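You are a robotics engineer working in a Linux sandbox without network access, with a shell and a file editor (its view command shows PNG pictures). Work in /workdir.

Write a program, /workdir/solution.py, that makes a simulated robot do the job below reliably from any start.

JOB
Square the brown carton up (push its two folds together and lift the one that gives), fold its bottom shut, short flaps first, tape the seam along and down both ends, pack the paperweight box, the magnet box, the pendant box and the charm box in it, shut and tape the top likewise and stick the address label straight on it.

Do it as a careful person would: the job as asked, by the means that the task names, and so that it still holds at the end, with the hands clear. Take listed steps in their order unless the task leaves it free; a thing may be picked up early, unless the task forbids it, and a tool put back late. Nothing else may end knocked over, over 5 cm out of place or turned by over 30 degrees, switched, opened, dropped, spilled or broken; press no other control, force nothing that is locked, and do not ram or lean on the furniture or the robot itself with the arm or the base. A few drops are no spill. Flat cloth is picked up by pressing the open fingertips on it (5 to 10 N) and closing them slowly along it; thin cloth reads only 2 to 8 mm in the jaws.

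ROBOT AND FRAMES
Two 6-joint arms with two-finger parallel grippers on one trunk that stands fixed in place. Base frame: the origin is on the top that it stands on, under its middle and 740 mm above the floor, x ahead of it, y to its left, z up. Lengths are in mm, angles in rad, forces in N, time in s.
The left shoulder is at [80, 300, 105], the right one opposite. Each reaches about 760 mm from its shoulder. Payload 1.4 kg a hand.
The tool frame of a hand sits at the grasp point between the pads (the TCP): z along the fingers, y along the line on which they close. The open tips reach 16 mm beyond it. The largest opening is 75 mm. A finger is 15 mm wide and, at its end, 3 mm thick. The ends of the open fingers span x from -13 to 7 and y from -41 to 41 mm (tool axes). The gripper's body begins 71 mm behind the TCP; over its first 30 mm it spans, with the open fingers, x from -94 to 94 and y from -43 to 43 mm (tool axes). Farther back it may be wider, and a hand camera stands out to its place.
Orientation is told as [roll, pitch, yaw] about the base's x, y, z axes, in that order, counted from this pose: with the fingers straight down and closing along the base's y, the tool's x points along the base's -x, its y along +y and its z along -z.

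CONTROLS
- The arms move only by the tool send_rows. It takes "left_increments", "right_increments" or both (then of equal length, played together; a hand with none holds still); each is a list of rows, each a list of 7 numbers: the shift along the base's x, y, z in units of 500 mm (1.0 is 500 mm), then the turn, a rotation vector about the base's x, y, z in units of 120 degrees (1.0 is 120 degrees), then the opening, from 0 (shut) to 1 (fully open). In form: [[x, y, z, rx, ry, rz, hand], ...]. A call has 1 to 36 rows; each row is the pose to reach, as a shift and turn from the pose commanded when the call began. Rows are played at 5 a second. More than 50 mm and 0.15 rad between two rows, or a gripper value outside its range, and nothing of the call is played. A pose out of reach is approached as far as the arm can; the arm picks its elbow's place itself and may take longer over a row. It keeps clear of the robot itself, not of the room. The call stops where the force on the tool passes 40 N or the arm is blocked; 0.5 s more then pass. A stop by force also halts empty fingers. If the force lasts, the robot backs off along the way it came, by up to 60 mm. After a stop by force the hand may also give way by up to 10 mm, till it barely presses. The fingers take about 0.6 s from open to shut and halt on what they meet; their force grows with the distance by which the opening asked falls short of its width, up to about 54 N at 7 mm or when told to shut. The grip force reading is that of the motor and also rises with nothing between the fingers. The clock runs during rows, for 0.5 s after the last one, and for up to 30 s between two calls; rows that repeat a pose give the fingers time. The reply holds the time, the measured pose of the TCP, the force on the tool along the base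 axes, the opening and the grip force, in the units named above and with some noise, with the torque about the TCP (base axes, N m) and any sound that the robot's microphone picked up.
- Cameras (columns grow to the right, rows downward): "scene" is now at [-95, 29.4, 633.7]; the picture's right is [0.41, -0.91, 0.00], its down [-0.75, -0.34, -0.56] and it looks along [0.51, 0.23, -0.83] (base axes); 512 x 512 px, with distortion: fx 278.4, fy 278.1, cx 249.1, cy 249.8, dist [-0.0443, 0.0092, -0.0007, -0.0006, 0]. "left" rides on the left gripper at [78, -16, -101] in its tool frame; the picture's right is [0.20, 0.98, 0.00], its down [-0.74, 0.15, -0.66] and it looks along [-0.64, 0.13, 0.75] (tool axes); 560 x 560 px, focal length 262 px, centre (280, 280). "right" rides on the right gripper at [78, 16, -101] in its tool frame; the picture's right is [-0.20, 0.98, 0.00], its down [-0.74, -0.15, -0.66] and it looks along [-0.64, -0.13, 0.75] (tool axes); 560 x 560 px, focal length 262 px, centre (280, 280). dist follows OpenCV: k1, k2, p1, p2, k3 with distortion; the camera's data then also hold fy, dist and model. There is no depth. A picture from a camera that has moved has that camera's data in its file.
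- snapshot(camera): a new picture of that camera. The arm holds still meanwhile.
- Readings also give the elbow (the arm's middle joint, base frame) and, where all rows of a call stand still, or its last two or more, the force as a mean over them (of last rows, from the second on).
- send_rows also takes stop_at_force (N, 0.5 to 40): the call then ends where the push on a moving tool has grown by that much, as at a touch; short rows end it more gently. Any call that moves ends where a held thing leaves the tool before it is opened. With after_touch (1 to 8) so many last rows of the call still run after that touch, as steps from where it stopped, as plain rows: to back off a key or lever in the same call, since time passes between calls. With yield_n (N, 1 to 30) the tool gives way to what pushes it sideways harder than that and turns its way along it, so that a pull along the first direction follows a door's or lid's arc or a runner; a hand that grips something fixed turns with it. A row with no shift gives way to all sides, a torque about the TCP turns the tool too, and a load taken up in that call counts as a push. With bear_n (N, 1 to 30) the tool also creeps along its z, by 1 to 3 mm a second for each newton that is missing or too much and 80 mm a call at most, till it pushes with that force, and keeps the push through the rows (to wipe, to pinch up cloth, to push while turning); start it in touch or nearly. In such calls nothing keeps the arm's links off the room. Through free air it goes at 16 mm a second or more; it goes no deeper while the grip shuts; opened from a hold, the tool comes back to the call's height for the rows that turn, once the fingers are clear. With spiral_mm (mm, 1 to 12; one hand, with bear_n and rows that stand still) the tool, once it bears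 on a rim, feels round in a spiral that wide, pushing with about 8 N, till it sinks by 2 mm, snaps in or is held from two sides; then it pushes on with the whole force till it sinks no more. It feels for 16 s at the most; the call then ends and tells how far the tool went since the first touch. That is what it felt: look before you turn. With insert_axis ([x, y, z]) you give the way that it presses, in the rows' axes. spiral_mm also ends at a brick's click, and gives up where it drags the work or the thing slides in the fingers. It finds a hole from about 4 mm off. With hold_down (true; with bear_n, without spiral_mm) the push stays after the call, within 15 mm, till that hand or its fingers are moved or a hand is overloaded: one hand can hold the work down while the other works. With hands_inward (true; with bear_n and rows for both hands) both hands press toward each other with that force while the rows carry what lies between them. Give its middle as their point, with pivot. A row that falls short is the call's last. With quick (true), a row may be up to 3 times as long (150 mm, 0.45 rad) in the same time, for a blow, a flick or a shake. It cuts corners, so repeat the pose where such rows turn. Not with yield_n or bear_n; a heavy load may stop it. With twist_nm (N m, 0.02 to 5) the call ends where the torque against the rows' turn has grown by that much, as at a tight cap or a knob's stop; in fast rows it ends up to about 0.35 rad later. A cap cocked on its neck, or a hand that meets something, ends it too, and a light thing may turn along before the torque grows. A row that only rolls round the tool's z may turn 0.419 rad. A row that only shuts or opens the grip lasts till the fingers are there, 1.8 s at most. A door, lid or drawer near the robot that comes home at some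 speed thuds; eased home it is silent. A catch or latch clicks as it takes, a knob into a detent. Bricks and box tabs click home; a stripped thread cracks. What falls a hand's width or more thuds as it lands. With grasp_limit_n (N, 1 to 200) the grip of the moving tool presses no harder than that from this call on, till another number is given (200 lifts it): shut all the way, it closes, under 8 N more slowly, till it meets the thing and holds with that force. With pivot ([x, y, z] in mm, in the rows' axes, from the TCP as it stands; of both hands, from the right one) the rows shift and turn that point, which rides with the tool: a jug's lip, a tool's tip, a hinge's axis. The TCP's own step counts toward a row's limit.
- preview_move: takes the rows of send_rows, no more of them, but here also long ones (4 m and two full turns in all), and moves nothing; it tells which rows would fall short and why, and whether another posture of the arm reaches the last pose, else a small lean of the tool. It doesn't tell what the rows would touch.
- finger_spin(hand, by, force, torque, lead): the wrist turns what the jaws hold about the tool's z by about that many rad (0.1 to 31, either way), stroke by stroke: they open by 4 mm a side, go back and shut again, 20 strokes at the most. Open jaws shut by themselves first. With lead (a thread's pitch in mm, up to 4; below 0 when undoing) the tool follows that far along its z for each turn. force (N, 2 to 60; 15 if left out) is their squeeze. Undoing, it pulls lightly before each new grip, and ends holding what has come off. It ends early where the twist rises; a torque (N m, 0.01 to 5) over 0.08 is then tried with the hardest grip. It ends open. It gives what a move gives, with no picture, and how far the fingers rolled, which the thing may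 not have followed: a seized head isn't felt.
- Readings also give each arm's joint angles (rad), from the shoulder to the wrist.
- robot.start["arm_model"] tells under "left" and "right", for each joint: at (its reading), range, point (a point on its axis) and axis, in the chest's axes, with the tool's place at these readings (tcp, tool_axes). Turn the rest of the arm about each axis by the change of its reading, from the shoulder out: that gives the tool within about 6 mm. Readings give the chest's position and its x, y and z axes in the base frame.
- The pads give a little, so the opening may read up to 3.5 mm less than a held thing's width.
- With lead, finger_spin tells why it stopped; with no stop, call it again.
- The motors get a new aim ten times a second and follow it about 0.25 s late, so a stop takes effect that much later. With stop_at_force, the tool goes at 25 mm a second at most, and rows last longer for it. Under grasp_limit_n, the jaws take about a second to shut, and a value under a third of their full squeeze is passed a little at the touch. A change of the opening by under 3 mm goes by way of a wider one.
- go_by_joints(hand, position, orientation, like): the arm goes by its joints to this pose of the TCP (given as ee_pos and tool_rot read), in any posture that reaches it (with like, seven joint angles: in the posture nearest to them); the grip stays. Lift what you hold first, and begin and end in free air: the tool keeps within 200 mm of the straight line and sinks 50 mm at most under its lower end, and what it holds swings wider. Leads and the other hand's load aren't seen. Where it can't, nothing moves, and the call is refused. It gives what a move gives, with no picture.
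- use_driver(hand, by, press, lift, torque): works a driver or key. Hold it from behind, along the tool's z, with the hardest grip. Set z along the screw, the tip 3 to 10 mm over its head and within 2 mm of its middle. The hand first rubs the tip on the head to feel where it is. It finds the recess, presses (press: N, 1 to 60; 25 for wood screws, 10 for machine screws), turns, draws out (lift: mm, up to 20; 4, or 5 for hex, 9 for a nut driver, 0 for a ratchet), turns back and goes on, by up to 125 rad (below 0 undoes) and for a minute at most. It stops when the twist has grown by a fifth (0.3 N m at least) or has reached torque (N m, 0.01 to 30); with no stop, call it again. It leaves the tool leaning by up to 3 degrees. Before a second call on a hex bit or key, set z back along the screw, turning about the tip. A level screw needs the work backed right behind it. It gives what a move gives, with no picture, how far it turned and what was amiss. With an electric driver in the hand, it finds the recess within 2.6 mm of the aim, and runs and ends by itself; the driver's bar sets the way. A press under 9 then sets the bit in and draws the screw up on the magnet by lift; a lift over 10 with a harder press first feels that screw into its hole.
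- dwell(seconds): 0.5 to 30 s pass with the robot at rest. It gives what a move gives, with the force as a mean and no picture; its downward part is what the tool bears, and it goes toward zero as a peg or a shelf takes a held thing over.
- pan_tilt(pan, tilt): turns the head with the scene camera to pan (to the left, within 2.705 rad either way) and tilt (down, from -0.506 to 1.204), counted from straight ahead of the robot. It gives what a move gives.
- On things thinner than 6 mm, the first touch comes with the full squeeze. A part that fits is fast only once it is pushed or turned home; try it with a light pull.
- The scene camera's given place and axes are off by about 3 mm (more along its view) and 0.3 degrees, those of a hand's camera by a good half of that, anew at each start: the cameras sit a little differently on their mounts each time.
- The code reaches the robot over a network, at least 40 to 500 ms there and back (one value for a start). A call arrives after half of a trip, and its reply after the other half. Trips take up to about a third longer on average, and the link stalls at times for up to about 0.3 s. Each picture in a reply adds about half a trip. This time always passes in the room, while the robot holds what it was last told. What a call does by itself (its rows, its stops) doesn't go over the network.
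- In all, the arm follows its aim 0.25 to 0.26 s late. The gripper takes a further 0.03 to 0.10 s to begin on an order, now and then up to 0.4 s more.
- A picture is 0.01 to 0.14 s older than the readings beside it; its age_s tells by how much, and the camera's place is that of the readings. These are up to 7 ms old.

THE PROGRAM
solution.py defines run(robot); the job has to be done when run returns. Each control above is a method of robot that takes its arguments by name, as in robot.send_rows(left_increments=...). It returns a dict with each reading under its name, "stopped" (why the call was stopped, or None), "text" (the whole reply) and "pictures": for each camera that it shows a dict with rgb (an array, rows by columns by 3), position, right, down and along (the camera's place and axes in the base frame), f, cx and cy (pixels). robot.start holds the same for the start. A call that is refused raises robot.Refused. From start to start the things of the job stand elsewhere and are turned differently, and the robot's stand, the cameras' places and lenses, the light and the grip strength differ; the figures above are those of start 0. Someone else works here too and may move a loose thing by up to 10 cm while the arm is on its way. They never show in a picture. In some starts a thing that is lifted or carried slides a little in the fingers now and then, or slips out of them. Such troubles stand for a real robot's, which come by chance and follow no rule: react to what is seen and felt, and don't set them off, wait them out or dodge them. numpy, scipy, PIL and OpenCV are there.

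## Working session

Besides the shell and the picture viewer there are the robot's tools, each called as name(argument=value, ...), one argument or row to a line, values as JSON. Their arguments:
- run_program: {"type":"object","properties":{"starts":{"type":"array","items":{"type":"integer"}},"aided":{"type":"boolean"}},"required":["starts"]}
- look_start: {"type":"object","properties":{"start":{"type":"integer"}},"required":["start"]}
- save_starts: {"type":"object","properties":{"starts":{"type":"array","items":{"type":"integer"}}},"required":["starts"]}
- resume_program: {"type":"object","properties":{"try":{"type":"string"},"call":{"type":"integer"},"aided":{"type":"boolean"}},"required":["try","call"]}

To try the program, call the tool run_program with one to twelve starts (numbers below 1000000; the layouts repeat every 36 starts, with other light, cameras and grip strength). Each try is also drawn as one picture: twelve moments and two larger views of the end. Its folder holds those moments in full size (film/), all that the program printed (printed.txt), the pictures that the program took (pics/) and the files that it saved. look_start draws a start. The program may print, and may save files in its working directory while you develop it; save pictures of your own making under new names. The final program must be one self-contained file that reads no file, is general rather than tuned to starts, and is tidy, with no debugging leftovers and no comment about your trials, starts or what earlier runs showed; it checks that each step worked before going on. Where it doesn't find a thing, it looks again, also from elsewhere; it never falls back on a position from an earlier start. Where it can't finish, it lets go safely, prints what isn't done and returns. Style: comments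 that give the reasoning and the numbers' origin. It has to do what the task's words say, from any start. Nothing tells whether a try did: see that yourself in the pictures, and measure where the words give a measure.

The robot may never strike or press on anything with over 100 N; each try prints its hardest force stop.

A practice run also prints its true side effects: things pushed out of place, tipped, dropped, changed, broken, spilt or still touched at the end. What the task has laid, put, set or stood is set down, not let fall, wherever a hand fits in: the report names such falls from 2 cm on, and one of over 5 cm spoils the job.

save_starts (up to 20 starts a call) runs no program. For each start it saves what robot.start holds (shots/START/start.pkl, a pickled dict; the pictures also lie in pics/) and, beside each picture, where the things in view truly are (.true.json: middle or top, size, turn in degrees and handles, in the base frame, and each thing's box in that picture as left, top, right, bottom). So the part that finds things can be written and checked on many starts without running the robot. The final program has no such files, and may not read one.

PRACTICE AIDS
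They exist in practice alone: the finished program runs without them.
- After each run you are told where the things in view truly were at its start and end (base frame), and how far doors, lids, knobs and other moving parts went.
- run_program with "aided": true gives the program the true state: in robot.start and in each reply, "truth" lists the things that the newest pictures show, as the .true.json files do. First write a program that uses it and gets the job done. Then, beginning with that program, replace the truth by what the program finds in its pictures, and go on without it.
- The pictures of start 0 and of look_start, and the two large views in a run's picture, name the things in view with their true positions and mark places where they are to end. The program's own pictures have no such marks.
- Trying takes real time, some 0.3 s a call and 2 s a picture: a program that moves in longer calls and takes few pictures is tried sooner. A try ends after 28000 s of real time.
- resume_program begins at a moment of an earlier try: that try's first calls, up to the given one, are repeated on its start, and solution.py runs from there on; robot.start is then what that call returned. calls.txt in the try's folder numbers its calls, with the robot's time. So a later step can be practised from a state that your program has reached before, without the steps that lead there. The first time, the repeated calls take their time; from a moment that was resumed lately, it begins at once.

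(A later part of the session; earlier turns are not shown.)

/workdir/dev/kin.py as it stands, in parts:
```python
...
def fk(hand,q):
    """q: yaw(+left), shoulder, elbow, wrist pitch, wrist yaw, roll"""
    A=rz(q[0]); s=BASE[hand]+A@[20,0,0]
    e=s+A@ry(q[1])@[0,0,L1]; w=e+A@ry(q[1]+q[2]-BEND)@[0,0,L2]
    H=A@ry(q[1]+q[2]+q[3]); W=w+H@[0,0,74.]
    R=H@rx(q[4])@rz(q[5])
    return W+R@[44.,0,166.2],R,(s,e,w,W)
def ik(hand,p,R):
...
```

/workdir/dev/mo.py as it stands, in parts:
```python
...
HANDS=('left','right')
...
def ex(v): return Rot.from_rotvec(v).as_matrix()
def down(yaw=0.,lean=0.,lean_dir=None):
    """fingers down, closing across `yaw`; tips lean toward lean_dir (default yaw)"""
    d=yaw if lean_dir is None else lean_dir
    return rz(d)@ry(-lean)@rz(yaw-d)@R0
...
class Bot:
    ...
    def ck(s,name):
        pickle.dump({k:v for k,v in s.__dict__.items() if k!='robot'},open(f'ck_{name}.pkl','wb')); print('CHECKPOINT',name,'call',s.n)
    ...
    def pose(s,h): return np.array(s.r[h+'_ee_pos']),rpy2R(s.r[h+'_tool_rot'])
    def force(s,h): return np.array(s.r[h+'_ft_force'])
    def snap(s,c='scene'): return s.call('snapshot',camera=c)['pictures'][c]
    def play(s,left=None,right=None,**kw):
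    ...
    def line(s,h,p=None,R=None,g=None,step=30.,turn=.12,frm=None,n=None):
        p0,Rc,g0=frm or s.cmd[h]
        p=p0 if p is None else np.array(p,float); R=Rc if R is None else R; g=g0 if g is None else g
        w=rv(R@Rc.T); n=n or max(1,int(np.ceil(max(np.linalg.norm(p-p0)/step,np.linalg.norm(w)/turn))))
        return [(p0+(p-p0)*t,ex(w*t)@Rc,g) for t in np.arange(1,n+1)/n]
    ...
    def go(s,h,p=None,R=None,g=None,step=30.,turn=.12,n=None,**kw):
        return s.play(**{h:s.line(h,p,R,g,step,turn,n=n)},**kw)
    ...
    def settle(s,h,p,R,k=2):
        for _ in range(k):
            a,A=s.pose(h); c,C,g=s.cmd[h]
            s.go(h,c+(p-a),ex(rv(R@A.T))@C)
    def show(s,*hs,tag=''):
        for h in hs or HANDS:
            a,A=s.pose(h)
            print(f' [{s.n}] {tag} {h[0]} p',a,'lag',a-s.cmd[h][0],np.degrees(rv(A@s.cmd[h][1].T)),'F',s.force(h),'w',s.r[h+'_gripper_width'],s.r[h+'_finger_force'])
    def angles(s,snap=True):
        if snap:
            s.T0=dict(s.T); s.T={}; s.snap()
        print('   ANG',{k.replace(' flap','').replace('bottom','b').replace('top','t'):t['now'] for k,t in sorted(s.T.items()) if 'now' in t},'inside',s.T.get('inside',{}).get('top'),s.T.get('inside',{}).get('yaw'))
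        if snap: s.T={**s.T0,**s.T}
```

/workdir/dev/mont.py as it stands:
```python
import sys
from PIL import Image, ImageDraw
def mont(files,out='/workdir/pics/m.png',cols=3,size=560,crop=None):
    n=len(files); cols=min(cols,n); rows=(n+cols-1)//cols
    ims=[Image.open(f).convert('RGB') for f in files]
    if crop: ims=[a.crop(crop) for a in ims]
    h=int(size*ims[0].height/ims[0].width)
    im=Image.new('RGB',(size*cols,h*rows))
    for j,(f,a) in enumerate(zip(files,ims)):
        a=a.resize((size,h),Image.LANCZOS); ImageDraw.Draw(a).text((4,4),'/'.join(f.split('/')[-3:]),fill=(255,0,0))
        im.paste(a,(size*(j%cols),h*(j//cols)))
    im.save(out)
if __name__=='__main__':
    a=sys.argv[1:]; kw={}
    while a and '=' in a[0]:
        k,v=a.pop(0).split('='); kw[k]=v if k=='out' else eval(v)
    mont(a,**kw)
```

```bash
cd /workdir; head -32 runs/005_start13/printed.txt | cut -c1-330; ls runs/005_start13/pics/*.png | tr '\n' ' '; cat > dev/lastpics.py <<'E'
import sys,glob,os
sys.path.insert(0,'/workdir/dev')
from mont import mont
# usage: lastpics.py run# sel [kw]; sel: python slice or list over non-start pictures, optional cam=
a=sys.argv[1:]; d=sorted(glob.glob('/workdir/runs/*'))[-1] if a[0]=='-' else glob.glob(f'/workdir/runs/{int(a[0]):03d}_*')[0]
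kw={k:v for k,v in (x.split('=') for x in a[2:])}; cam=kw.pop('cam','')
f=[x for x in sorted(glob.glob(d+f'/pics/*{cam}.png')) if not os.path.basename(x).startswith('000')]
sel=eval('f['+a[1]+']') if ':' in a[1] else [f[int(i)] for i in a[1].split(',')]
mont(sel,**{k:(v if k=='out' else eval(v)) for k,v in kw.items()}); print(len(f),[os.path.basename(x) for x in sel])
E
python3 dev/lastpics.py - 0:6 size=520
```

```text
[ 260.9 -286.4    0. ] [213.5  50.3   0. ]
 [1]  l p [211.9  70.2  99.1] lag [ 1.1  0.1 -0.9] [ 0.   0.6 -0.4] F [ 3.3 -4.2  0.9] w 0.0 38.5
 [1]  r p [ 263.9 -305.5  100.9] lag [0.3 0.7 0.9] [ 0.2  0.3 -0.1] F [1.8 0.8 0.7] w 0.1 33.5
 [6]  l p [202.3  81.4  25.1] lag [-2.9  1.8 -5.2] [0.7 1.1 0.4] F [ 0.   0.5 -3.3] w 0.0 38.4
  >> 7 stopped in row 8 (left hand): the force on the tool changed by as much as was asked; the commanded pose now lies on the row's line, as far along as the tool got
 [7] table l p [205.1  78.1  17.9] lag [0. 0. 0.] [0. 0. 0.] F [-0.6  1.7 -0.1] w 0.0 38.8
 [8]  l p [205.5  78.6  17.9] lag [ 0.4  0.5 -2. ] [0.1 0.1 0.1] F [-0.3  1.1  0.2] w 0.0 39.3
 [11]  r p [ 262.9 -305.5   33.6] lag [-0.   2.5  2.6] [ 0.5  0.1 -0.3] F [-1.   1.1 -0.3] w 0.1 33.9
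  >> 12 stopped in row 9 (right hand): the force on the tool changed by as much as was asked; the commanded pose now lies on the row's line, as far along as the tool got
 [12] table r p [ 263.  -305.2   16.1] lag [0. 0. 0.] [0. 0. 0.] F [-1.2  0.   0.2] w 0.1 33.8
 [13]  r p [ 262.9 -305.5   16.1] lag [-0.1 -0.3 -2. ] [-0.   0.1  0. ] F [ 0.2  0.2 -0.5] w 0.1 33.6
   ANG {'back b': 0.0, 'back t': 0.0, 'back wall': 178.0, 'front b': 0.0, 'front t': 0.0, 'left b': 0.0, 'left t': 0.0, 'left wall': 2.0} inside [292.0, -184.0, 74.0] 98.0
CHECKPOINT down call 14
 [15]  l p [205.3  74.4  17.9] lag [-0.6  2.2 -2. ] [ 0.   0.  -0.1] F [-1.4  2.3 -1. ] w 0.0 38.8
 [15]  r p [ 262.6 -302.    16.3] lag [ 0.4 -2.7 -1.8] [0.  0.1 0.2] F [ 0.4  0.1 -0.4] w 0.1 34.0
 [16]  l p [207.1  68.8  18.3] lag [ 0.3  2.6 -1.6] [-0.2 -0.1 -0.1] F [ 0.   2.3 -0.2] w 0.0 38.2
 [16]  r p [ 262.7 -295.6   16.1] lag [ 1.4 -2.3 -2. ] [0.  0.1 0.2] F [ 2.4 -0.6 -0.6] w 0.1 33.5
 [17]  l p [207.4  62.5  18.2] lag [-0.2  2.2 -1.7] [-0.  -0.1 -0.2] F [-1.9  4.  -1. ] w 0.0 38.8
 [17]  r p [ 261.7 -290.6   16.8] lag [ 1.2 -3.2 -1.3] [-0.1  0.1  0.2] F [ 3.5 -0.6 -0.9] w 0.1 33.9
 [18]  l p [205.3  61.5  18.5] lag [-3.1  7.2 -1.4] [ 0.7  0.6 -0.2] F [-1.7  3.1 -0.7] w 0.0 38.9
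 [18]  r p [ 261.5 -287.2   16.7] lag [ 1.8 -5.8 -1.4] [-0.6  0.   0.3] F [ 0.9 -1.  -0.8] w 0.1 33.6
   ANG {'back b': 0.0, 'back t': 0.0, 'back wall': 178.0, 'front b': 0.0, 'front t': 0.0, 'left b': 0.0, 'left t': 0.0, 'left wall': 2.0} inside [291.0, -180.0, 74.0] 98.0
CHECKPOINT press call 21
 [22]  l p [205.9  60.7  26.5] lag [-2.6  6.9 -5.6] [ 1.1  0.8 -0.3] F [-0.2  1.1 -1.4] w 0.0 38.6
 [22]  r p [ 261.5 -287.2   16.7] lag [ 1.8 -5.8 -1.4] [-0.6  0.   0.3] F [ 1.4 -1.   0.1] w 0.1 33.7
   ANG {'back b': 0.0, 'back t': 0.0, 'back wall': 178.0, 'front b': 0.0, 'front t': 0.0, 'left b': 0.0, 'left t': 0.0, 'left wall': 2.0} inside [291.0, -180.0, 74.0] 98.0
 [24]  l p [208.   55.6  36.2] lag [-0.7  3.4 -8. ] [ 0.8  0.6 -0.2] F [ 0.3  0.1 -1.3] w 0.0 38.3
 [24]  r p [ 261.4 -287.2   16.7] lag [ 1.7 -5.8 -1.4] [-0.7  0.   0.3] F [ 1.4 -1.4  0.1] w 0.1 33.8
   ANG {'back b': 0.0, 'back t': 0.0, 'back wall': 178.0, 'front b': 0.0, 'front t': 0.0, 'left b': 0.0, 'left t': 0.0, 'left wall': 2.0} inside [291.0, -180.0, 74.0] 98.0
 [26]  l p [209.8  48.8  60.2] lag [ 0.2  2.8 -7.6] [ 0.7  0.5 -0.1] F [-0.7  0.7 -1.6] w 0.0 38.4
 [26]  r p [ 261.4 -286.7   16.7] lag [ 1.7 -5.3 -1.4] [-0.6  0.1  0.3] F [ 1.3 -1.8  0.2] w 0.1 33.2
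   ANG {'back b': 0.0, 'back t': 0.0, 'back wall': 178.0, 'front b': 0.0, 'front t': 0.0, 'left b': 0.0, 'left t': 0.0, 'left wall': 2.0} inside [290.0, -179.0, 74.0] 98.0
runs/005_start13/pics/000_left.png runs/005_start13/pics/000_right.png runs/005_start13/pics/000_scene.png runs/005_start13/pics/002_left.png runs/005_start13/pics/003_right.png runs/005_start13/pics/017_scene.png runs/005_start13/pics/023_scene.png runs/005_start13/pics/024_left.png runs/005_start13/pics/025_right.png runs/005_start13/pics/027_scene.png runs/005_start13/pics/029_scene.png runs/005_start13/pics/031_scene.png runs/005_start13/pics/033_scene.png runs/005_start13/pics/035_scene.png runs/005_start13/pics/037_scene.png runs/005_start13/pics/039_scene.png runs/005_start13/pics/041_scene.png 14 ['002_left.png', '003_right.png', '017_scene.png', '023_scene.png', '024_left.png', '025_right.png']
```

View /workdir/pics/m.png

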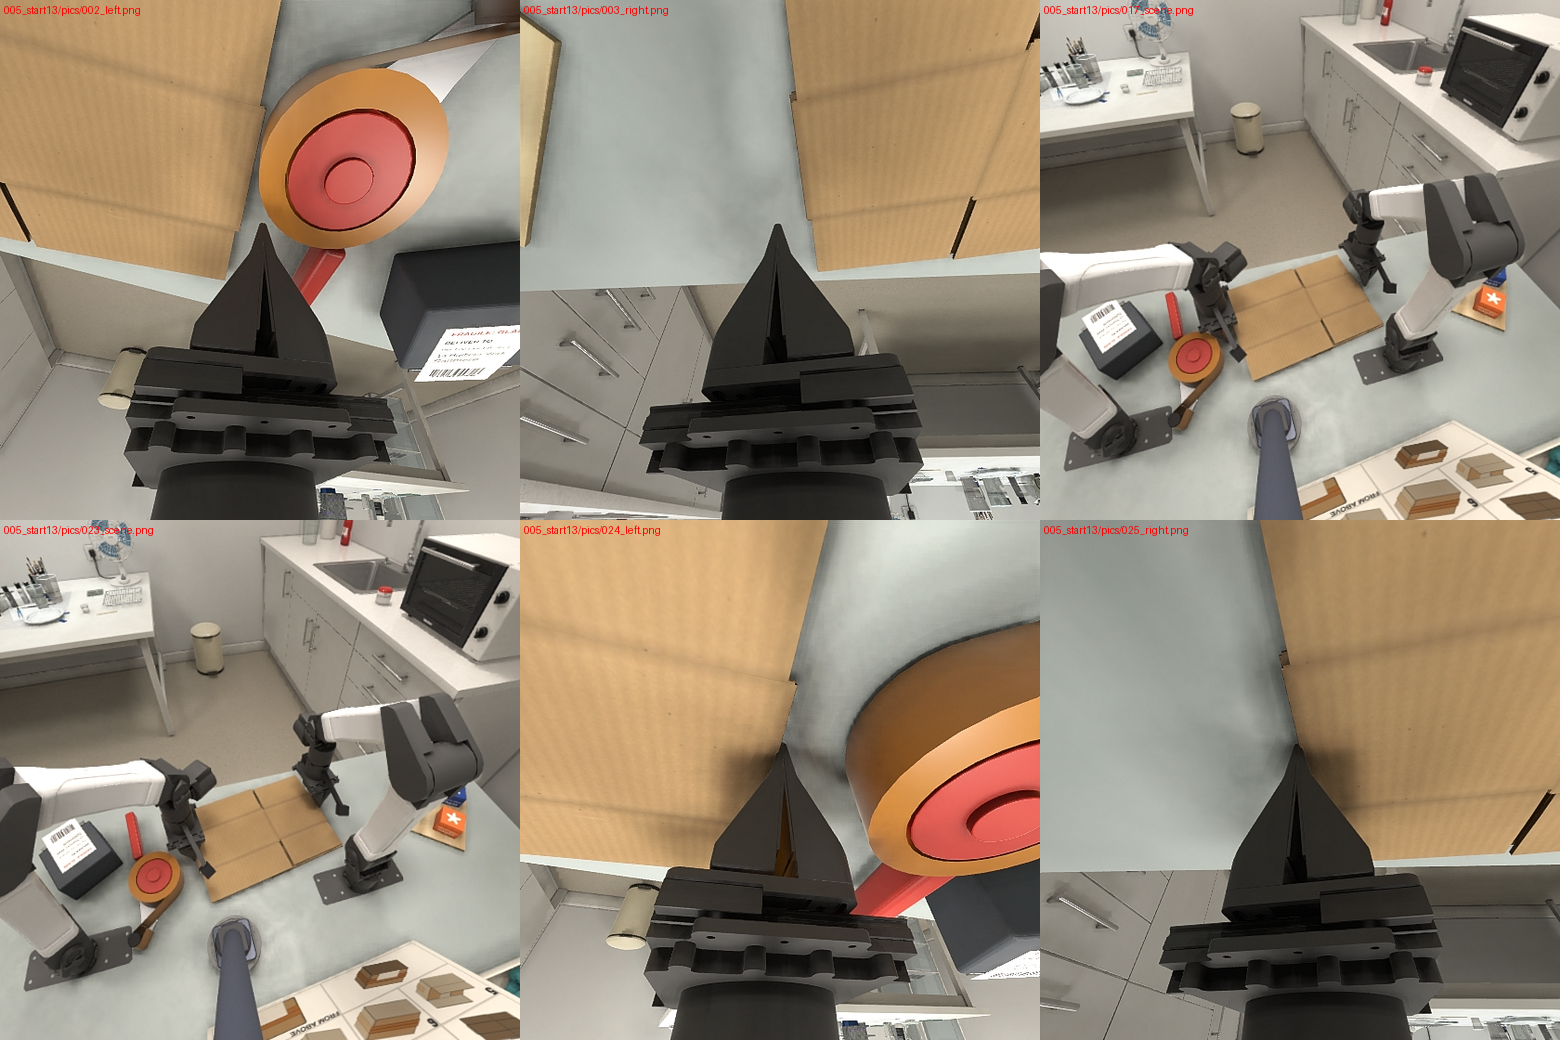

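```bash
cd /workdir; cat > solution.py <<'E'
import sys; sys.path.insert(0,'/workdir/dev')
from mo import *
def run(robot):
    b=Bot(robot,('005_start13','press'))
    a=np.radians(98); u=np.array([np.cos(a),np.sin(a),0]); w=np.array([np.sin(a),-np.cos(a),0])
    for k in range(3):
        b.play(left=b.line('left',b.cmd['left'][0]-u*6,n=3),right=b.line('right',b.cmd['right'][0]+u*6,n=3)); b.show()
    b.angles()
    p0=b.cmd['left'][0]; R=b.cmd['left'][1]
    for t in np.radians([5,10,20,30,45,60,75,90]):
        b.go('left',p0-u*140*(1-np.cos(t))+[0,0,140*np.sin(t)],ex(-w*-t*0.5)@R,step=5); b.show(); b.angles()
E
```

```text
(no output)
```

resume_program(
  try="005_start13",
  call=21,
  aided=true,
)

```text
start 13: the program ran to its end; ended at 39 s after 20 calls; force stops 0; side effects: order carton back is still touched; order carton left is still touched; picture: runs/006_start13/film.png
truly, at the start (base frame, mm): brown carton middle [247.0, -187.0, 2.0], turned 98.0 degrees; paperweight box middle [182.0, -502.0, 28.0], turned -129.0 degrees; brown carton inside top [292.0, -181.0, 74.0], turned 98.0 degrees; magnet box middle [115.0, -576.0, 28.0], turned -137.0 degrees; pendant box middle [257.0, -568.0, 28.0], turned -134.0 degrees; charm box middle [190.0, -643.0, 28.0], turned -126.0 degrees; address label middle [277.0, 312.0, 75.0], turned 121.0 degrees; brown carton left bottom flap middle [333.0, -205.0, 8.0], turned to 0.0 degrees (shut 90.0, open 0.0); label feeder middle [254.0, 299.0, 38.0], turned 121.0 degrees; brown carton front bottom flap middle [333.0, -175.0, 2.0], turned to 0.0 degrees (shut 90.0, open 0.0); brown carton left wall middle [252.0, -217.0, 8.0], turned to 2.0 degrees (shut 90.0, open 0.0); brown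 carton left top flap middle [170.0, -229.0, 8.0], turned to 0.0 degrees (shut 90.0, open 0.0); brown carton front top flap middle [162.0, -199.0, 2.0], turned to 0.0 degrees (shut 90.0, open 0.0); red tape gun middle [208.0, 115.0, 29.0], turned -175.0 degrees; brown carton back bottom flap middle [313.0, -37.0, 11.0], turned to 0.0 degrees (shut 90.0, open 0.0); brown carton back wall middle [228.0, -49.0, 11.0], turned to 178.0 degrees (shut 90.0, open 0.0)
truly, at the end (base frame, mm): brown carton middle [246.0, -188.0, 23.0], turned 99.0 degrees; brown carton inside top [292.0, -195.0, 93.0], turned 99.0 degrees; magnet box middle [115.0, -576.0, 28.0], turned -137.0 degrees; charm box middle [190.0, -643.0, 28.0], turned -126.0 degrees; address label middle [277.0, 312.0, 75.0], turned 121.0 degrees; brown carton left wall middle [251.0, -218.0, 23.0], turned to 2.0 degrees (shut 90.0, open 0.0); brown carton back wall middle [225.0, -54.0, 60.0], turned to 178.0 degrees (shut 90.0, open 0.0); brown carton left bottom flap middle [332.0, -205.0, 23.0], turned to 0.0 degrees (shut 90.0, open 0.0); brown carton left top flap middle [169.0, -231.0, 22.0], turned to 0.0 degrees (shut 90.0, open 0.0); red tape gun middle [200.0, 151.0, 29.0], turned -171.0 degrees; brown carton back top flap middle [140.0, -67.0, 59.0], turned to 0.0 degrees (shut 90.0, open 0.0); brown carton front bottom flap middle [332.0, -174.0, 23.0], turned to -0.0 degrees (shut 90.0, open 0.0); brown carton front top flap middle [161.0, -201.0, 22.0], turned to 0.0 degrees (shut 90.0, open 0.0); brown carton back bottom flap middle [311.0, -41.0, 60.0], turned to 0.0 degrees (shut 90.0, open 0.0); label feeder middle [254.0, 299.0, 38.0], turned 121.0 degrees; goods board middle [186.0, -572.0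, 4.0], turned -132.0 degrees
truly, parts that move: brown carton left bottom flap turns from 90 (shut) to 0 (open) degrees: 0 at the start, 0 to 0 on the way, 0 at the end; brown carton front bottom flap turns from 90 (shut) to 0 (open) degrees: 0 at the start, 0 to 0 on the way, -0 at the end; brown carton left wall turns from 90 (shut) to 0 (open) degrees: 2 at the start, 2 to 2 on the way, 2 at the end; brown carton left top flap turns from 90 (shut) to 0 (open) degrees: 0 at the start, 0 to 0 on the way, 0 at the end; brown carton front top flap turns from 90 (shut) to 0 (open) degrees: 0 at the start, 0 to 0 on the way, 0 at the end; brown carton back bottom flap turns from 90 (shut) to 0 (open) degrees: 0 at the start, 0 to 0 on the way, 0 at the end; brown carton back wall turns from 90 (shut) to 0 (open) degrees: 178 at the start, 178 to 178 on the way, 178 at the end; brown carton back top flap turns from 90 (shut) to 0 (open) degrees: 0 at the start, 0 to 0 on the way, 0 at the end
nside [292.0, -195.0, 94.0] 99.0
!! IK left 7 8 [216.7  -4.1 118.9] [-1.05, 0.77, 0.87, 1.91, -0.15, -1.22] -0.38
  >> 34 left hand out of reach, approached as far as the arm can: row 1 (row 1: joint 4 at its end (1 is at the shoulder); short by 7.0 mm and 0.017 rad)
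 [34]  l p [205.6  51.1  94.9] lag [-11.1  55.2 -24. ] [-1.3  1.4 -1.3] F [-3.3  9.8 -0.4] w 0.0 39.1
 [34]  r p [ 261.3 -285.    17.6] lag [  4.1 -21.4  -0.5] [-5.2 -0.6  0.8] F [ 2.  -6.3 -1.1] w 0.2 33.8
   ANG {'back b': 0.0, 'back t': 0.0, 'back wall': 178.0, 'front b': 0.0, 'front t': 0.0, 'left b': 0.0, 'left t': 0.0, 'left wall': 2.0} inside [292.0, -195.0, 94.0] 99.0
!! IK left 7 8 [220.7 -32.8 141.1] [-1.09, 1.11, 0.24, 2.33, -0.17, -1.27] -0.79
  >> 36 left hand out of reach, approached as far as the arm can: row 1 (row 1: joint 4 at its end (1 is at the shoulder); short by 5.0 mm and 0.017 rad)
 [36]  l p [205.6  51.   94.9] lag [-15.1  83.8 -46.2] [-8.7  0.5 -1.2] F [-2.9  9.5  0.4] w 0.0 38.5
 [36]  r p [ 261.2 -285.1   17.6] lag [  4.  -21.5  -0.5] [-5.2 -0.6  0.8] F [ 1.2 -6.2 -2.2] w 0.2 33.0
   ANG {'back b': 0.0, 'back t': 0.0, 'back wall': 178.0, 'front b': -0.0, 'front t': 0.0, 'left b': 0.0, 'left t': 0.0, 'left wall': 2.0} inside [292.0, -195.0, 94.0] 99.0
!! IK left 7 8 [225.4 -66.2 155.1] [-1.12, 1.16, 0.24, 2.41, -0.19, -1.33] -0.88
  >> 38 left hand out of reach, approached as far as the arm can: row 1 (row 1: joint 4 at its end (1 is at the shoulder); short by 4.0 mm and 0.017 rad)
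 [38]  l p [205.4  51.   94.1] lag [-20.  117.2 -61. ] [-16.1  -0.5  -1.1] F [-3.3 10.7 -0.7] w 0.0 38.8
 [38]  r p [ 261.2 -285.4   17.6] lag [  4.  -21.8  -0.5] [-5.3 -0.7  0.8] F [ 2.3 -6.  -1.4] w 0.2 33.4
   ANG {'back b': 0.0, 'back t': 0.0, 'back wall': 178.0, 'front b': -0.0, 'front t': 0.0, 'left b': 0.0, 'left t': 0.0, 'left wall': 2.0} inside [292.0, -195.0, 93.0] 99.0
!! IK left 7 8 [ 230.4 -102.1  159.9] [-1.15, 1.22, 0.24, 2.49, -0.2, -1.37] -1.22
  >> 40 left hand out of reach, approached as far as the arm can: row 1 (row 1: joint 4 at its end (1 is at the shoulder); short by 4.0 mm and 0.017 rad)
 [40]  l p [205.2  50.5  93.6] lag [-25.2 152.6 -66.3] [-23.4  -1.3  -1. ] F [-3.  13.  -1.7] w 0.0 38.4
 [40]  r p [ 261.4 -285.7   17.6] lag [  4.2 -22.1  -0.5] [-5.5 -0.7  0.8] F [ 1.9 -5.6 -1.4] w 0.2 33.7
   ANG {'back b': 0.0, 'back t': 0.0, 'back wall': 178.0, 'front b': -0.0, 'front t': 0.0, 'left b': 0.0, 'left t': 0.0, 'left wall': 2.0} inside [292.0, -195.0, 93.0] 99.0
```

```bash
cd /workdir; d=$(ls -d runs/* | tail -1); head -24 $d/printed.txt | cut -c1-230; head -3 $d/calls.txt; python3 dev/lastpics.py - 0,3,5,8 size=512 cols=4
```

```text
 [22]  l p [204.   61.6  18.7] lag [-5.3 13.2 -1.2] [ 2.   1.2 -0.5] F [-1.9  5.   0.3] w 0.0 38.8
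 [22]  r p [ 261.4 -285.9   17.1] lag [  2.6 -10.4  -1. ] [-1.8 -0.1  0.4] F [ 1.8 -2.8  0.4] w 0.2 33.6
 [23]  l p [203.2  61.5  18.9] lag [-6.9 19.  -1. ] [ 3.5  1.6 -0.7] F [-1.6  7.9  1.4] w 0.0 38.0
 [23]  r p [ 261.4 -284.6   17.5] lag [  3.4 -15.   -0.6] [-3.4 -0.4  0.6] F [ 1.3 -4.6 -0.8] w 0.2 33.9
 [24]  l p [202.2  62.3  19.5] lag [-8.7 25.8 -0.4] [ 4.7  2.1 -0.9] F [-1.5  6.5 -0.1] w 0.0 38.2
 [24]  r p [ 261.6 -282.8   17.5] lag [  4.4 -19.2  -0.6] [-4.4 -0.6  0.8] F [ 1.9 -4.8 -0.6] w 0.2 33.6
   ANG {'back b': 0.0, 'back t': 0.0, 'back wall': 178.0, 'front b': 0.0, 'front t': 0.0, 'left b': 0.0, 'left t': 0.0, 'left wall': 2.0} inside [290.0, -176.0, 74.0] 99.0
 [26]  l p [201.3  62.1  29.1] lag [-9.7 26.1 -3. ] [ 5.1  2.4 -0.8] F [-0.6  3.3 -0.2] w 0.0 38.8
 [26]  r p [ 261.5 -282.8   17.5] lag [  4.3 -19.2  -0.6] [-4.4 -0.6  0.8] F [ 2.4 -4.6 -0.5] w 0.2 33.6
   ANG {'back b': 0.0, 'back t': 0.0, 'back wall': 178.0, 'front b': 0.0, 'front t': 0.0, 'left b': 0.0, 'left t': 0.0, 'left wall': 2.0} inside [290.0, -178.0, 76.0] 99.0
 [28]  l p [201.3  61.4  42.5] lag [-9.9 27.  -1.7] [ 5.3  2.4 -0.7] F [-1.8  6.7 -1.2] w 0.0 38.4
 [28]  r p [ 261.4 -282.7   17.5] lag [  4.2 -19.1  -0.6] [-4.4 -0.5  0.8] F [ 1.6 -4.8 -0.3] w 0.2 33.6
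   ANG {'back b': 0.0, 'back t': 0.0, 'back wall': 178.0, 'front b': 0.0, 'front t': 0.0, 'left b': 0.0, 'left t': 0.0, 'left wall': 2.0} inside [290.0, -180.0, 80.0] 99.0
 [30]  l p [202.6  58.2  70.6] lag [-9.5 30.1  2.8] [ 6.   2.7 -1. ] F [-3.2  9.1 -0.6] w 0.0 38.8
 [30]  r p [ 261.3 -282.7   17.5] lag [  4.1 -19.1  -0.6] [-4.4 -0.5  0.8] F [ 2.2 -4.7 -0.1] w 0.2 33.4
   ANG {'back b': 0.0, 'back t': 0.0, 'back wall': 178.0, 'front b': 0.0, 'front t': 0.0, 'left b': 0.0, 'left t': 0.0, 'left wall': 2.0} inside [291.0, -186.0, 87.0] 99.0
!! IK left 4 5 [213.6  17.9  89.9] [-1.01, 0.53, 1.34, 1.56, -0.11, -1.16] -0.02
 [32]  l p [205.6  51.2  94.9] lag [-8.  33.3  5. ] [ 6.2  2.4 -1.4] F [-2.9 11.1 -0.1] w 0.0 38.3
 [32]  r p [ 261.4 -284.9   17.6] lag [  4.2 -21.3  -0.5] [-5.2 -0.6  0.8] F [ 2.5 -7.1 -0.5] w 0.2 33.6
   ANG {'back b': 0.0, 'back t': 0.0, 'back wall': 178.0, 'front b': 0.0, 'front t': 0.0, 'left b': 0.0, 'left t': 0.0, 'left wall': 2.0} inside [292.0, -195.0, 94.0] 99.0
!! IK left 7 8 [216.7  -4.1 118.9] [-1.05, 0.77, 0.87, 1.91, -0.15, -1.22] -0.38
  >> 34 left hand out of reach, approached as far as the arm can: row 1 (row 1: joint 4 at its end (1 is at the shoulder); short by 7.0 mm and 0.017 rad)
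 [34]  l p [205.6  51.1  94.9] lag [-11.1  55.2 -24. ] [-1.3  1.4 -1.3] F [-3.3  9.8 -0.4] w 0.0 39.1
 [34]  r p [ 261.3 -285.    17.6] lag [  4.1 -21.4  -0.5] [-5.2 -0.6  0.8] F [ 2.  -6.3 -1.1] w 0.2 33.8
1 2.5 s send_rows
2 2.7 s snapshot
3 3.0 s snapshot
10 ['026_right.png', '034_scene.png', '038_scene.png', '044_scene.png']
```

View /workdir/pics/m.png

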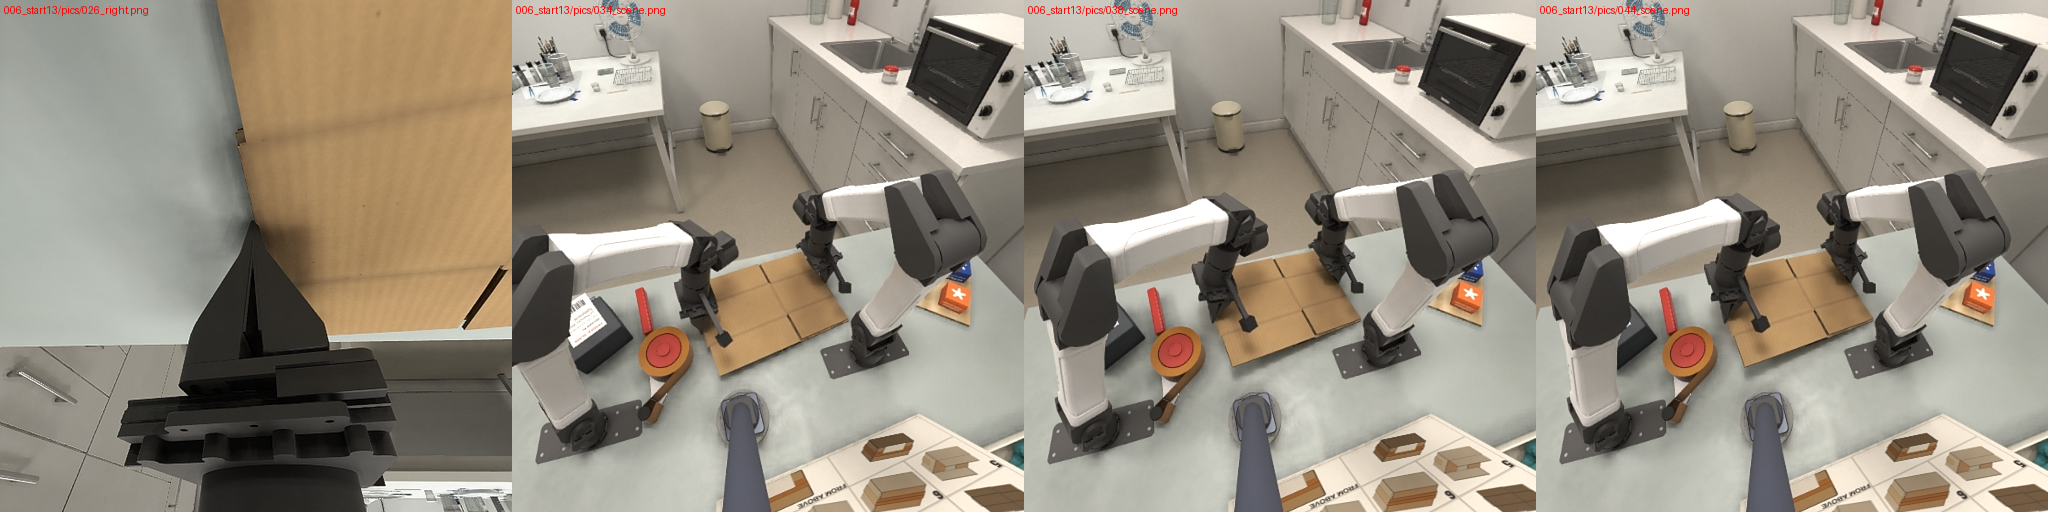

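```bash
cd /workdir; cat >> dev/kin.py <<'E'
KP=np.array([80.,80,80,10,10,10])
def jac(hand,q,pt=(0,0,0)):
    p,R,_=fk(hand,q); J=np.zeros((6,6)); a=p+R@pt
    for i in range(6):
        d=np.zeros(6); d[i]=1e-5; p2,R2,_=fk(hand,q+d)
        J[:3,i]=(p2+R2@pt-a)/1e-5/1000; J[3:,i]=Rot.from_matrix(R2@R.T).as_rotvec()/1e-5
    return J
def loaded(hand,p,R,F,pt=(0,0,16),T=(0,0,0)):
    """pose to command so that the tool stands at (p,R) while it pushes with F at tool point pt"""
    q=ik(hand,p,R)[0]
    return fk(hand,q+jac(hand,q,np.array(pt,float)).T@np.r_[F,T]/KP)[:2]
E
cat > solution.py <<'E'
import sys; sys.path.insert(0,'/workdir/dev')
from mo import *
def tq(b):
    for h in HANDS:
        q=ik(h,*b.pose(h))[0]; qc=ik(h,*b.cmd[h][:2])[0]
        t=jac(h,q).T@np.r_[b.force(h),b.r[h+'_torque']]
        print('    ',h[0],'dq',np.round(q-qc,3).tolist(),'tau',np.round(t,2).tolist())
def run(robot):
    b=Bot(robot,('005_start13','press'))
    a=np.radians(98); u=np.array([np.cos(a),np.sin(a),0]); w=np.array([np.sin(a),-np.cos(a),0])
    P={h:b.pose(h) for h in HANDS}
    for F in (5,8,11,14,17,20,23,26,29,32):
        b.play(left=b.line('left',*loaded('left',*P['left'],-u*F),n=4),right=b.line('right',*loaded('right',*P['right'],u*F),n=4)); b.show(tag=str(F)); tq(b)
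        b.angles()
        if b.T['left wall']['now']>10: break
    b.ck('pop')
E
```

```text
(no output)
```

resume_program(
  try="005_start13",
  call=21,
  aided=true,
)

```text
start 13: the program crashed; ended at 35 s after 13 calls; force stops 0; side effects: order carton back is still touched; order carton left is still touched; picture: runs/007_start13/film.png
truly, at the start (base frame, mm): brown carton middle [247.0, -187.0, 2.0], turned 98.0 degrees; paperweight box middle [182.0, -502.0, 28.0], turned -129.0 degrees; brown carton inside top [292.0, -181.0, 74.0], turned 98.0 degrees; magnet box middle [115.0, -576.0, 28.0], turned -137.0 degrees; pendant box middle [257.0, -568.0, 28.0], turned -134.0 degrees; charm box middle [190.0, -643.0, 28.0], turned -126.0 degrees; address label middle [277.0, 312.0, 75.0], turned 121.0 degrees; brown carton left bottom flap middle [333.0, -205.0, 8.0], turned to 0.0 degrees (shut 90.0, open 0.0); label feeder middle [254.0, 299.0, 38.0], turned 121.0 degrees; brown carton front bottom flap middle [333.0, -175.0, 2.0], turned to 0.0 degrees (shut 90.0, open 0.0); brown carton left wall middle [252.0, -217.0, 8.0], turned to 2.0 degrees (shut 90.0, open 0.0); brown carton left top flap middle [170.0, -229.0, 8.0], turned to 0.0 degrees (shut 90.0, open 0.0); brown carton front top flap middle [162.0, -199.0, 2.0], turned to 0.0 degrees (shut 90.0, open 0.0); red tape gun middle [208.0, 115.0, 29.0], turned -175.0 degrees; brown carton back bottom flap middle [313.0, -37.0, 11.0], turned to 0.0 degrees (shut 90.0, open 0.0); brown carton back wall middle [228.0, -49.0, 11.0], turned to 178.0 degrees (shut 90.0, open 0.0)
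truly, at the end (base frame, mm): brown carton middle [247.0, -187.0, 2.0], turned 99.0 degrees; brown carton inside top [291.0, -181.0, 74.0], turned 99.0 degrees; magnet box middle [115.0, -576.0, 28.0], turned -137.0 degrees; charm box middle [190.0, -643.0, 28.0], turned -126.0 degrees; address label middle [277.0, 312.0, 75.0], turned 121.0 degrees; brown carton left wall middle [252.0, -217.0, 8.0], turned to 2.0 degrees (shut 90.0, open 0.0); red tape gun middle [200.0, 151.0, 29.0], turned -171.0 degrees; brown carton back wall middle [226.0, -49.0, 11.0], turned to 178.0 degrees (shut 90.0, open 0.0); brown carton left bottom flap middle [333.0, -205.0, 8.0], turned to 0.0 degrees (shut 90.0, open 0.0); brown carton left top flap middle [170.0, -230.0, 8.0], turned to 0.0 degrees (shut 90.0, open 0.0); brown carton back top flap middle [141.0, -62.0, 11.0], turned to 0.0 degrees (shut 90.0, open 0.0); brown carton front bottom flap middle [333.0, -174.0, 2.0], turned to 0.0 degrees (shut 90.0, open 0.0); brown carton front top flap middle [162.0, -200.0, 2.0], turned to 0.0 degrees (shut 90.0, open 0.0); brown carton back bottom flap middle [312.0, -36.0, 11.0], turned to 0.0 degrees (shut 90.0, open 0.0); label feeder middle [254.0, 299.0, 38.0], turned 121.0 degrees; goods board middle [186.0, -572.0, 4.0], turned -132.0 degrees
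truly, parts that move: brown carton left bottom flap turns from 90 (shut) to 0 (open) degrees: 0 at the start, 0 to 0 on the way, 0 at the end; brown carton front bottom flap turns from 90 (shut) to 0 (open) degrees: 0 at the start, 0 to 0 on the way, 0 at the end; brown carton left wall turns from 90 (shut) to 0 (open) degrees: 2 at the start, 2 to 2 on the way, 2 at the end; brown carton left top flap turns from 90 (shut) to 0 (open) degrees: 0 at the start, 0 to 0 on the way, 0 at the end; brown carton front top flap turns from 90 (shut) to 0 (open) degrees: 0 at the start, 0 to 0 on the way, 0 at the end; brown carton back bottom flap turns from 90 (shut) to 0 (open) degrees: 0 at the start, 0 to 0 on the way, 0 at the end; brown carton back wall turns from 90 (shut) to 0 (open) degrees: 178 at the start, 178 to 178 on the way, 178 at the end; brown carton back top flap turns from 90 (shut) to 0 (open) degrees: 0 at the start, 0 to 0 on the way, 0 at the end
37, -0.001, -0.003, -0.017, 0.241, -0.065] tau [-2.88, -0.14, -0.2, 0.0, 2.55, -0.64]
   ANG {'back b': 0.0, 'back t': 0.0, 'back wall': 178.0, 'front b': 0.0, 'front t': 0.0, 'left b': 0.0, 'left t': 0.0, 'left wall': 2.0} inside [291.0, -181.0, 74.0] 98.0
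 [30] 17 l p [203.6  54.9  19.5] lag [-41.7 102.4 -36.9] [24.7  8.6 -1.6] F [-2.3 15.6  0.9] w 0.0 38.3
 [30] 17 r p [ 260.6 -285.1   17. ] lag [ 13.9 -59.   -7.6] [-16.3  -3.8   2.4] F [  2.2 -15.   -0.1] w 0.1 33.4
     l dq [0.02, 0.018, 0.064, 0.358, -0.135, 0.073] tau [1.65, 1.04, 4.59, 3.39, -1.32, 0.72]
     r dq [-0.045, 0.001, -0.007, -0.018, 0.293, -0.079] tau [-3.09, -0.03, -0.29, -0.21, 2.68, -0.61]
   ANG {'back b': 0.0, 'back t': 0.0, 'back wall': 178.0, 'front b': 0.0, 'front t': 0.0, 'left b': 0.0, 'left t': 0.0, 'left wall': 2.0} inside [291.0, -181.0, 74.0] 99.0
  >> 32 stopped in row 4 (left hand): the arm was blocked (hand on something outside); the commanded pose is now the measured one
 [32] 20 l p [198.1  72.   20.4] lag [0. 0. 0.] [0. 0. 0.] F [ 0.7  0.6 -0.8] w 0.0 38.6
 [32] 20 r p [ 263.6 -295.3   17. ] lag [0. 0. 0.] [0. 0. 0.] F [ 0.3 -0.6  0. ] w 0.1 34.1
     l dq [0.0, 0.0, 0.0, 0.0, 0.0, 0.0] tau [0.18, 0.26, 0.22, 0.03, -0.22, 0.08]
     r dq [0.0, 0.0, 0.0, 0.0, 0.0, 0.0] tau [-0.08, -0.04, -0.1, -0.07, 0.18, -0.07]
   ANG {'back b': 0.0, 'back t': 0.0, 'back wall': 178.0, 'front b': 0.0, 'front t': 0.0, 'left b': 0.0, 'left t': 0.0, 'left wall': 2.0} inside [291.0, -181.0, 74.0] 99.0
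Traceback (most recent call last):
  File "solution.py", line 13, in run
    b.play(left=b.line('left',*loaded('left',*P['left'],-u*F),n=4),right=b.line('right',*loaded('right',*P['right'],u*F),n=4)); b.show(tag=str(F)); tq(b)
    ~~~~~~^^^^^^^^^^^^^^^^^^^^^^^^^^^^^^^^^^^^^^^^^^^^^^^^^^^^^^^^^^^^^^^^^^^^^^^^^^^^^^^^^^^^^^^^^^^^^^^^^^^^^^^^^^^^^^^^^^^^
  File "/workdir/dev/mo.py", line 43, in play
    r=s.call('send_rows',**a,**kw)
  File "/workdir/dev/mo.py", line 25, in call
    r=getattr(s.robot,name)(**kw); s.n+=1; s.note(r)
Refused: row 1 steps farther than a row can; nothing moved
```

```bash
cd /workdir; d=$(ls -d runs/* | tail -1); grep -v ANG $d/printed.txt | head -36 | cut -c1-150;  python3 dev/lastpics.py - -3: size=512 cols=4
```

```text
 [22] 5 l p [204.9  59.6  18.7] lag [-13.3  31.   -5.1] [ 7.3  2.8 -0.8] F [-1.2  5.2  1.5] w 0.0 38.2
 [22] 5 r p [ 261.2 -286.6   16.9] lag [  3.7 -17.7  -0.3] [-4.9 -0.9  0.5] F [ 0.8 -3.8 -0.4] w 0.1 33.4
     l dq [0.006, 0.006, 0.018, 0.106, -0.04, 0.02] tau [0.43, 0.12, 1.45, 1.29, -0.34, 0.28]
     r dq [-0.014, 0.001, -0.003, -0.004, 0.086, -0.021] tau [-0.81, 0.05, -0.08, -0.11, 0.65, -0.14]
 [24] 8 l p [204.6  58.5  18.9] lag [-21.1  49.5 -10.5] [11.7  4.4 -1.2] F [-1.1  7.5 -0.8] w 0.0 38.4
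 [24] 8 r p [ 260.8 -286.2   17. ] lag [  5.8 -28.2  -1.2] [-7.7 -1.5  0.9] F [ 1.8 -6.2  0. ] w 0.1 33.5
     l dq [0.01, 0.01, 0.028, 0.171, -0.064, 0.033] tau [0.81, 0.79, 2.41, 1.55, -0.71, 0.34]
     r dq [-0.022, -0.0, -0.003, -0.007, 0.137, -0.035] tau [-1.31, -0.08, -0.42, -0.28, 1.09, -0.24]
 [26] 11 l p [204.5  57.2  19. ] lag [-28.2  67.5 -17.7] [16.   5.9 -1.3] F [-1.8  8.8  0.2] w 0.0 38.9
 [26] 11 r p [ 260.4 -286.    16.8] lag [  8.1 -38.8  -3. ] [-10.6  -2.2   1.5] F [ 0.6 -9.8 -0.2] w 0.1 33.5
     l dq [0.014, 0.013, 0.04, 0.232, -0.088, 0.044] tau [0.79, 0.72, 2.78, 2.0, -0.74, 0.43]
     r dq [-0.03, -0.001, -0.002, -0.012, 0.188, -0.053] tau [-1.98, 0.08, 0.13, 0.07, 1.77, -0.42]
 [28] 14 l p [204.   55.9  19.2] lag [-35.3  85.  -26.6] [20.4  7.4 -1.4] F [-3.6 15.4 -0.4] w 0.0 38.7
 [28] 14 r p [ 260.4 -285.5   16.8] lag [ 10.8 -49.   -5.1] [-13.5  -3.    1.9] F [  1.4 -14.3   0.8] w 0.1 33.5
     l dq [0.016, 0.017, 0.051, 0.297, -0.112, 0.056] tau [1.34, 1.31, 4.95, 3.38, -1.2, 0.69]
     r dq [-0.037, -0.001, -0.003, -0.017, 0.241, -0.065] tau [-2.88, -0.14, -0.2, 0.0, 2.55, -0.64]
 [30] 17 l p [203.6  54.9  19.5] lag [-41.7 102.4 -36.9] [24.7  8.6 -1.6] F [-2.3 15.6  0.9] w 0.0 38.3
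 [30] 17 r p [ 260.6 -285.1   17. ] lag [ 13.9 -59.   -7.6] [-16.3  -3.8   2.4] F [  2.2 -15.   -0.1] w 0.1 33.4
     l dq [0.02, 0.018, 0.064, 0.358, -0.135, 0.073] tau [1.65, 1.04, 4.59, 3.39, -1.32, 0.72]
     r dq [-0.045, 0.001, -0.007, -0.018, 0.293, -0.079] tau [-3.09, -0.03, -0.29, -0.21, 2.68, -0.61]
  >> 32 stopped in row 4 (left hand): the arm was blocked (hand on something outside); the commanded pose is now the measured one
 [32] 20 l p [198.1  72.   20.4] lag [0. 0. 0.] [0. 0. 0.] F [ 0.7  0.6 -0.8] w 0.0 38.6
 [32] 20 r p [ 263.6 -295.3   17. ] lag [0. 0. 0.] [0. 0. 0.] F [ 0.3 -0.6  0. ] w 0.1 34.1
     l dq [0.0, 0.0, 0.0, 0.0, 0.0, 0.0] tau [0.18, 0.26, 0.22, 0.03, -0.22, 0.08]
     r dq [0.0, 0.0, 0.0, 0.0, 0.0, 0.0] tau [-0.08, -0.04, -0.1, -0.07, 0.18, -0.07]
Traceback (most recent call last):
  File "solution.py", line 13, in run
    b.play(left=b.line('left',*loaded('left',*P['left'],-u*F),n=4),right=b.line('right',*loaded('right',*P['right'],u*F),n=4)); b.show(tag=str(F)); tq
    ~~~~~~^^^^^^^^^^^^^^^^^^^^^^^^^^^^^^^^^^^^^^^^^^^^^^^^^^^^^^^^^^^^^^^^^^^^^^^^^^^^^^^^^^^^^^^^^^^^^^^^^^^^^^^^^^^^^^^^^^^^
  File "/workdir/dev/mo.py", line 43, in play
    r=s.call('send_rows',**a,**kw)
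  File "/workdir/dev/mo.py", line 25, in call
7 ['035_scene.png', '037_scene.png', '039_scene.png']
```

View /workdir/pics/m.png

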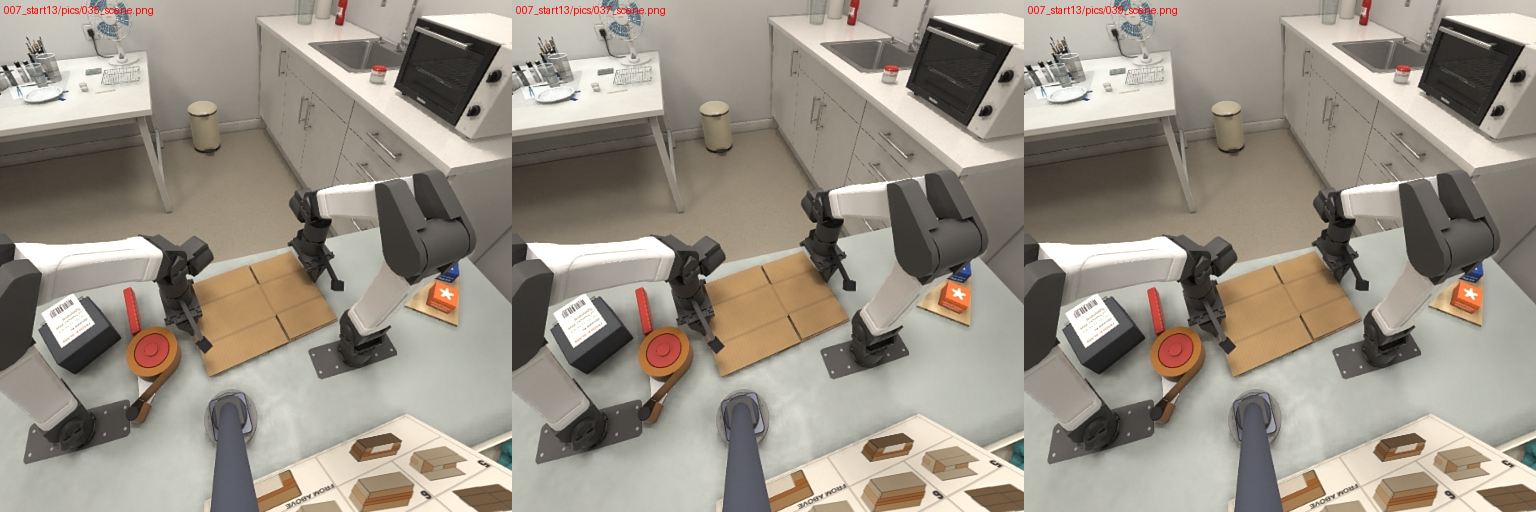

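```bash
cd /workdir; cat >> dev/mo.py <<'E'
def tofile():
    import sys
    sys.stdout=open('log.txt','w',buffering=1)
E
cat > dev/log <<'E'
#!/bin/bash
d=$(ls -d /workdir/runs/* | tail -1); echo $d $(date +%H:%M); cat $d/log.txt | cut -c1-${1:-200}
E
chmod +x dev/log
cat > solution.py <<'E'
import sys; sys.path.insert(0,'/workdir/dev')
from mo import *
def run(robot):
    tofile()
    b=Bot(robot,('005_start13','down'))
    def attempt(leanB,leanA,hB,hA,F,lift):
        ins=b.T['inside']; a=np.radians(ins['yaw']); u=np.array([np.cos(a),np.sin(a),0]); w=np.array([np.sin(a),-np.cos(a),0])
        c=np.array(ins['top']); c[2]=0; c=c-w*45.5
        A=c-u*100; B=c+u*240
        print('ATTEMPT',leanB,leanA,hB,hA,F,lift)
        R={'left':down(a-np.pi/2,np.radians(leanB),a+np.pi),'right':down(a-np.pi/2,np.radians(leanA),a)}
        d={'left':-u,'right':u}; tip={'left':B+u*24,'right':A-u*18}; hh={'left':hB,'right':hA}
        b.play(**{h:b.line(h,tip[h]+[0,0,18]-R[h][:,2]*16,R[h]) for h in HANDS})
        P={}
        for h in HANDS:
            b.settle(h,tip[h]+[0,0,18]-R[h][:,2]*16,R[h],1)
            b.go(h,b.cmd[h][0]-[0,0,30],step=3,stop_at_force=4)
            z=b.pose(h)[0][2]
            if hh[h]:
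                p=b.pose(h)[0]+[0,0,hh[h]]
                b.go(h,p+[0,0,3]); b.settle(h,p,R[h],2)
            print('  table',h,z,b.pose(h)[0])
        P0={h:b.pose(h) for h in HANDS}
        b.play(**{h:b.line(h,b.cmd[h][0]+d[h]*24,step=4) for h in HANDS})
        P={h:(b.pose(h)[0],R[h]) for h in HANDS}
        for f in (F/2,F):
            b.play(**{h:b.line(h,*loaded(h,*P[h],d[h]*f),n=6) for h in HANDS}); b.show(tag=str(f))
        b.angles()
        if b.T['left wall']['now']>10: return True
        for h in lift:
            b.go(h,*loaded(h,P[h][0]+[0,0,30],R[h],d[h]*F),n=8); b.show(h); b.angles()
            if b.T['left wall']['now']>10: return True
            b.go(h,*loaded(h,P[h][0],R[h],d[h]*F),n=8)
        b.play(**{h:b.line(h,*P0[h],step=15,turn=.05) for h in HANDS}); b.angles()
    for a in [(0,0,0,0,16,HANDS),(35,35,0,0,18,HANDS),(35,35,5,0,18,HANDS),(35,35,6,2,22,HANDS),(50,45,4,0,25,HANDS)]:
        if attempt(*a): break
    b.ck('pop'); b.snap('left'); b.snap('right')
E
```

```text
(no output)
```

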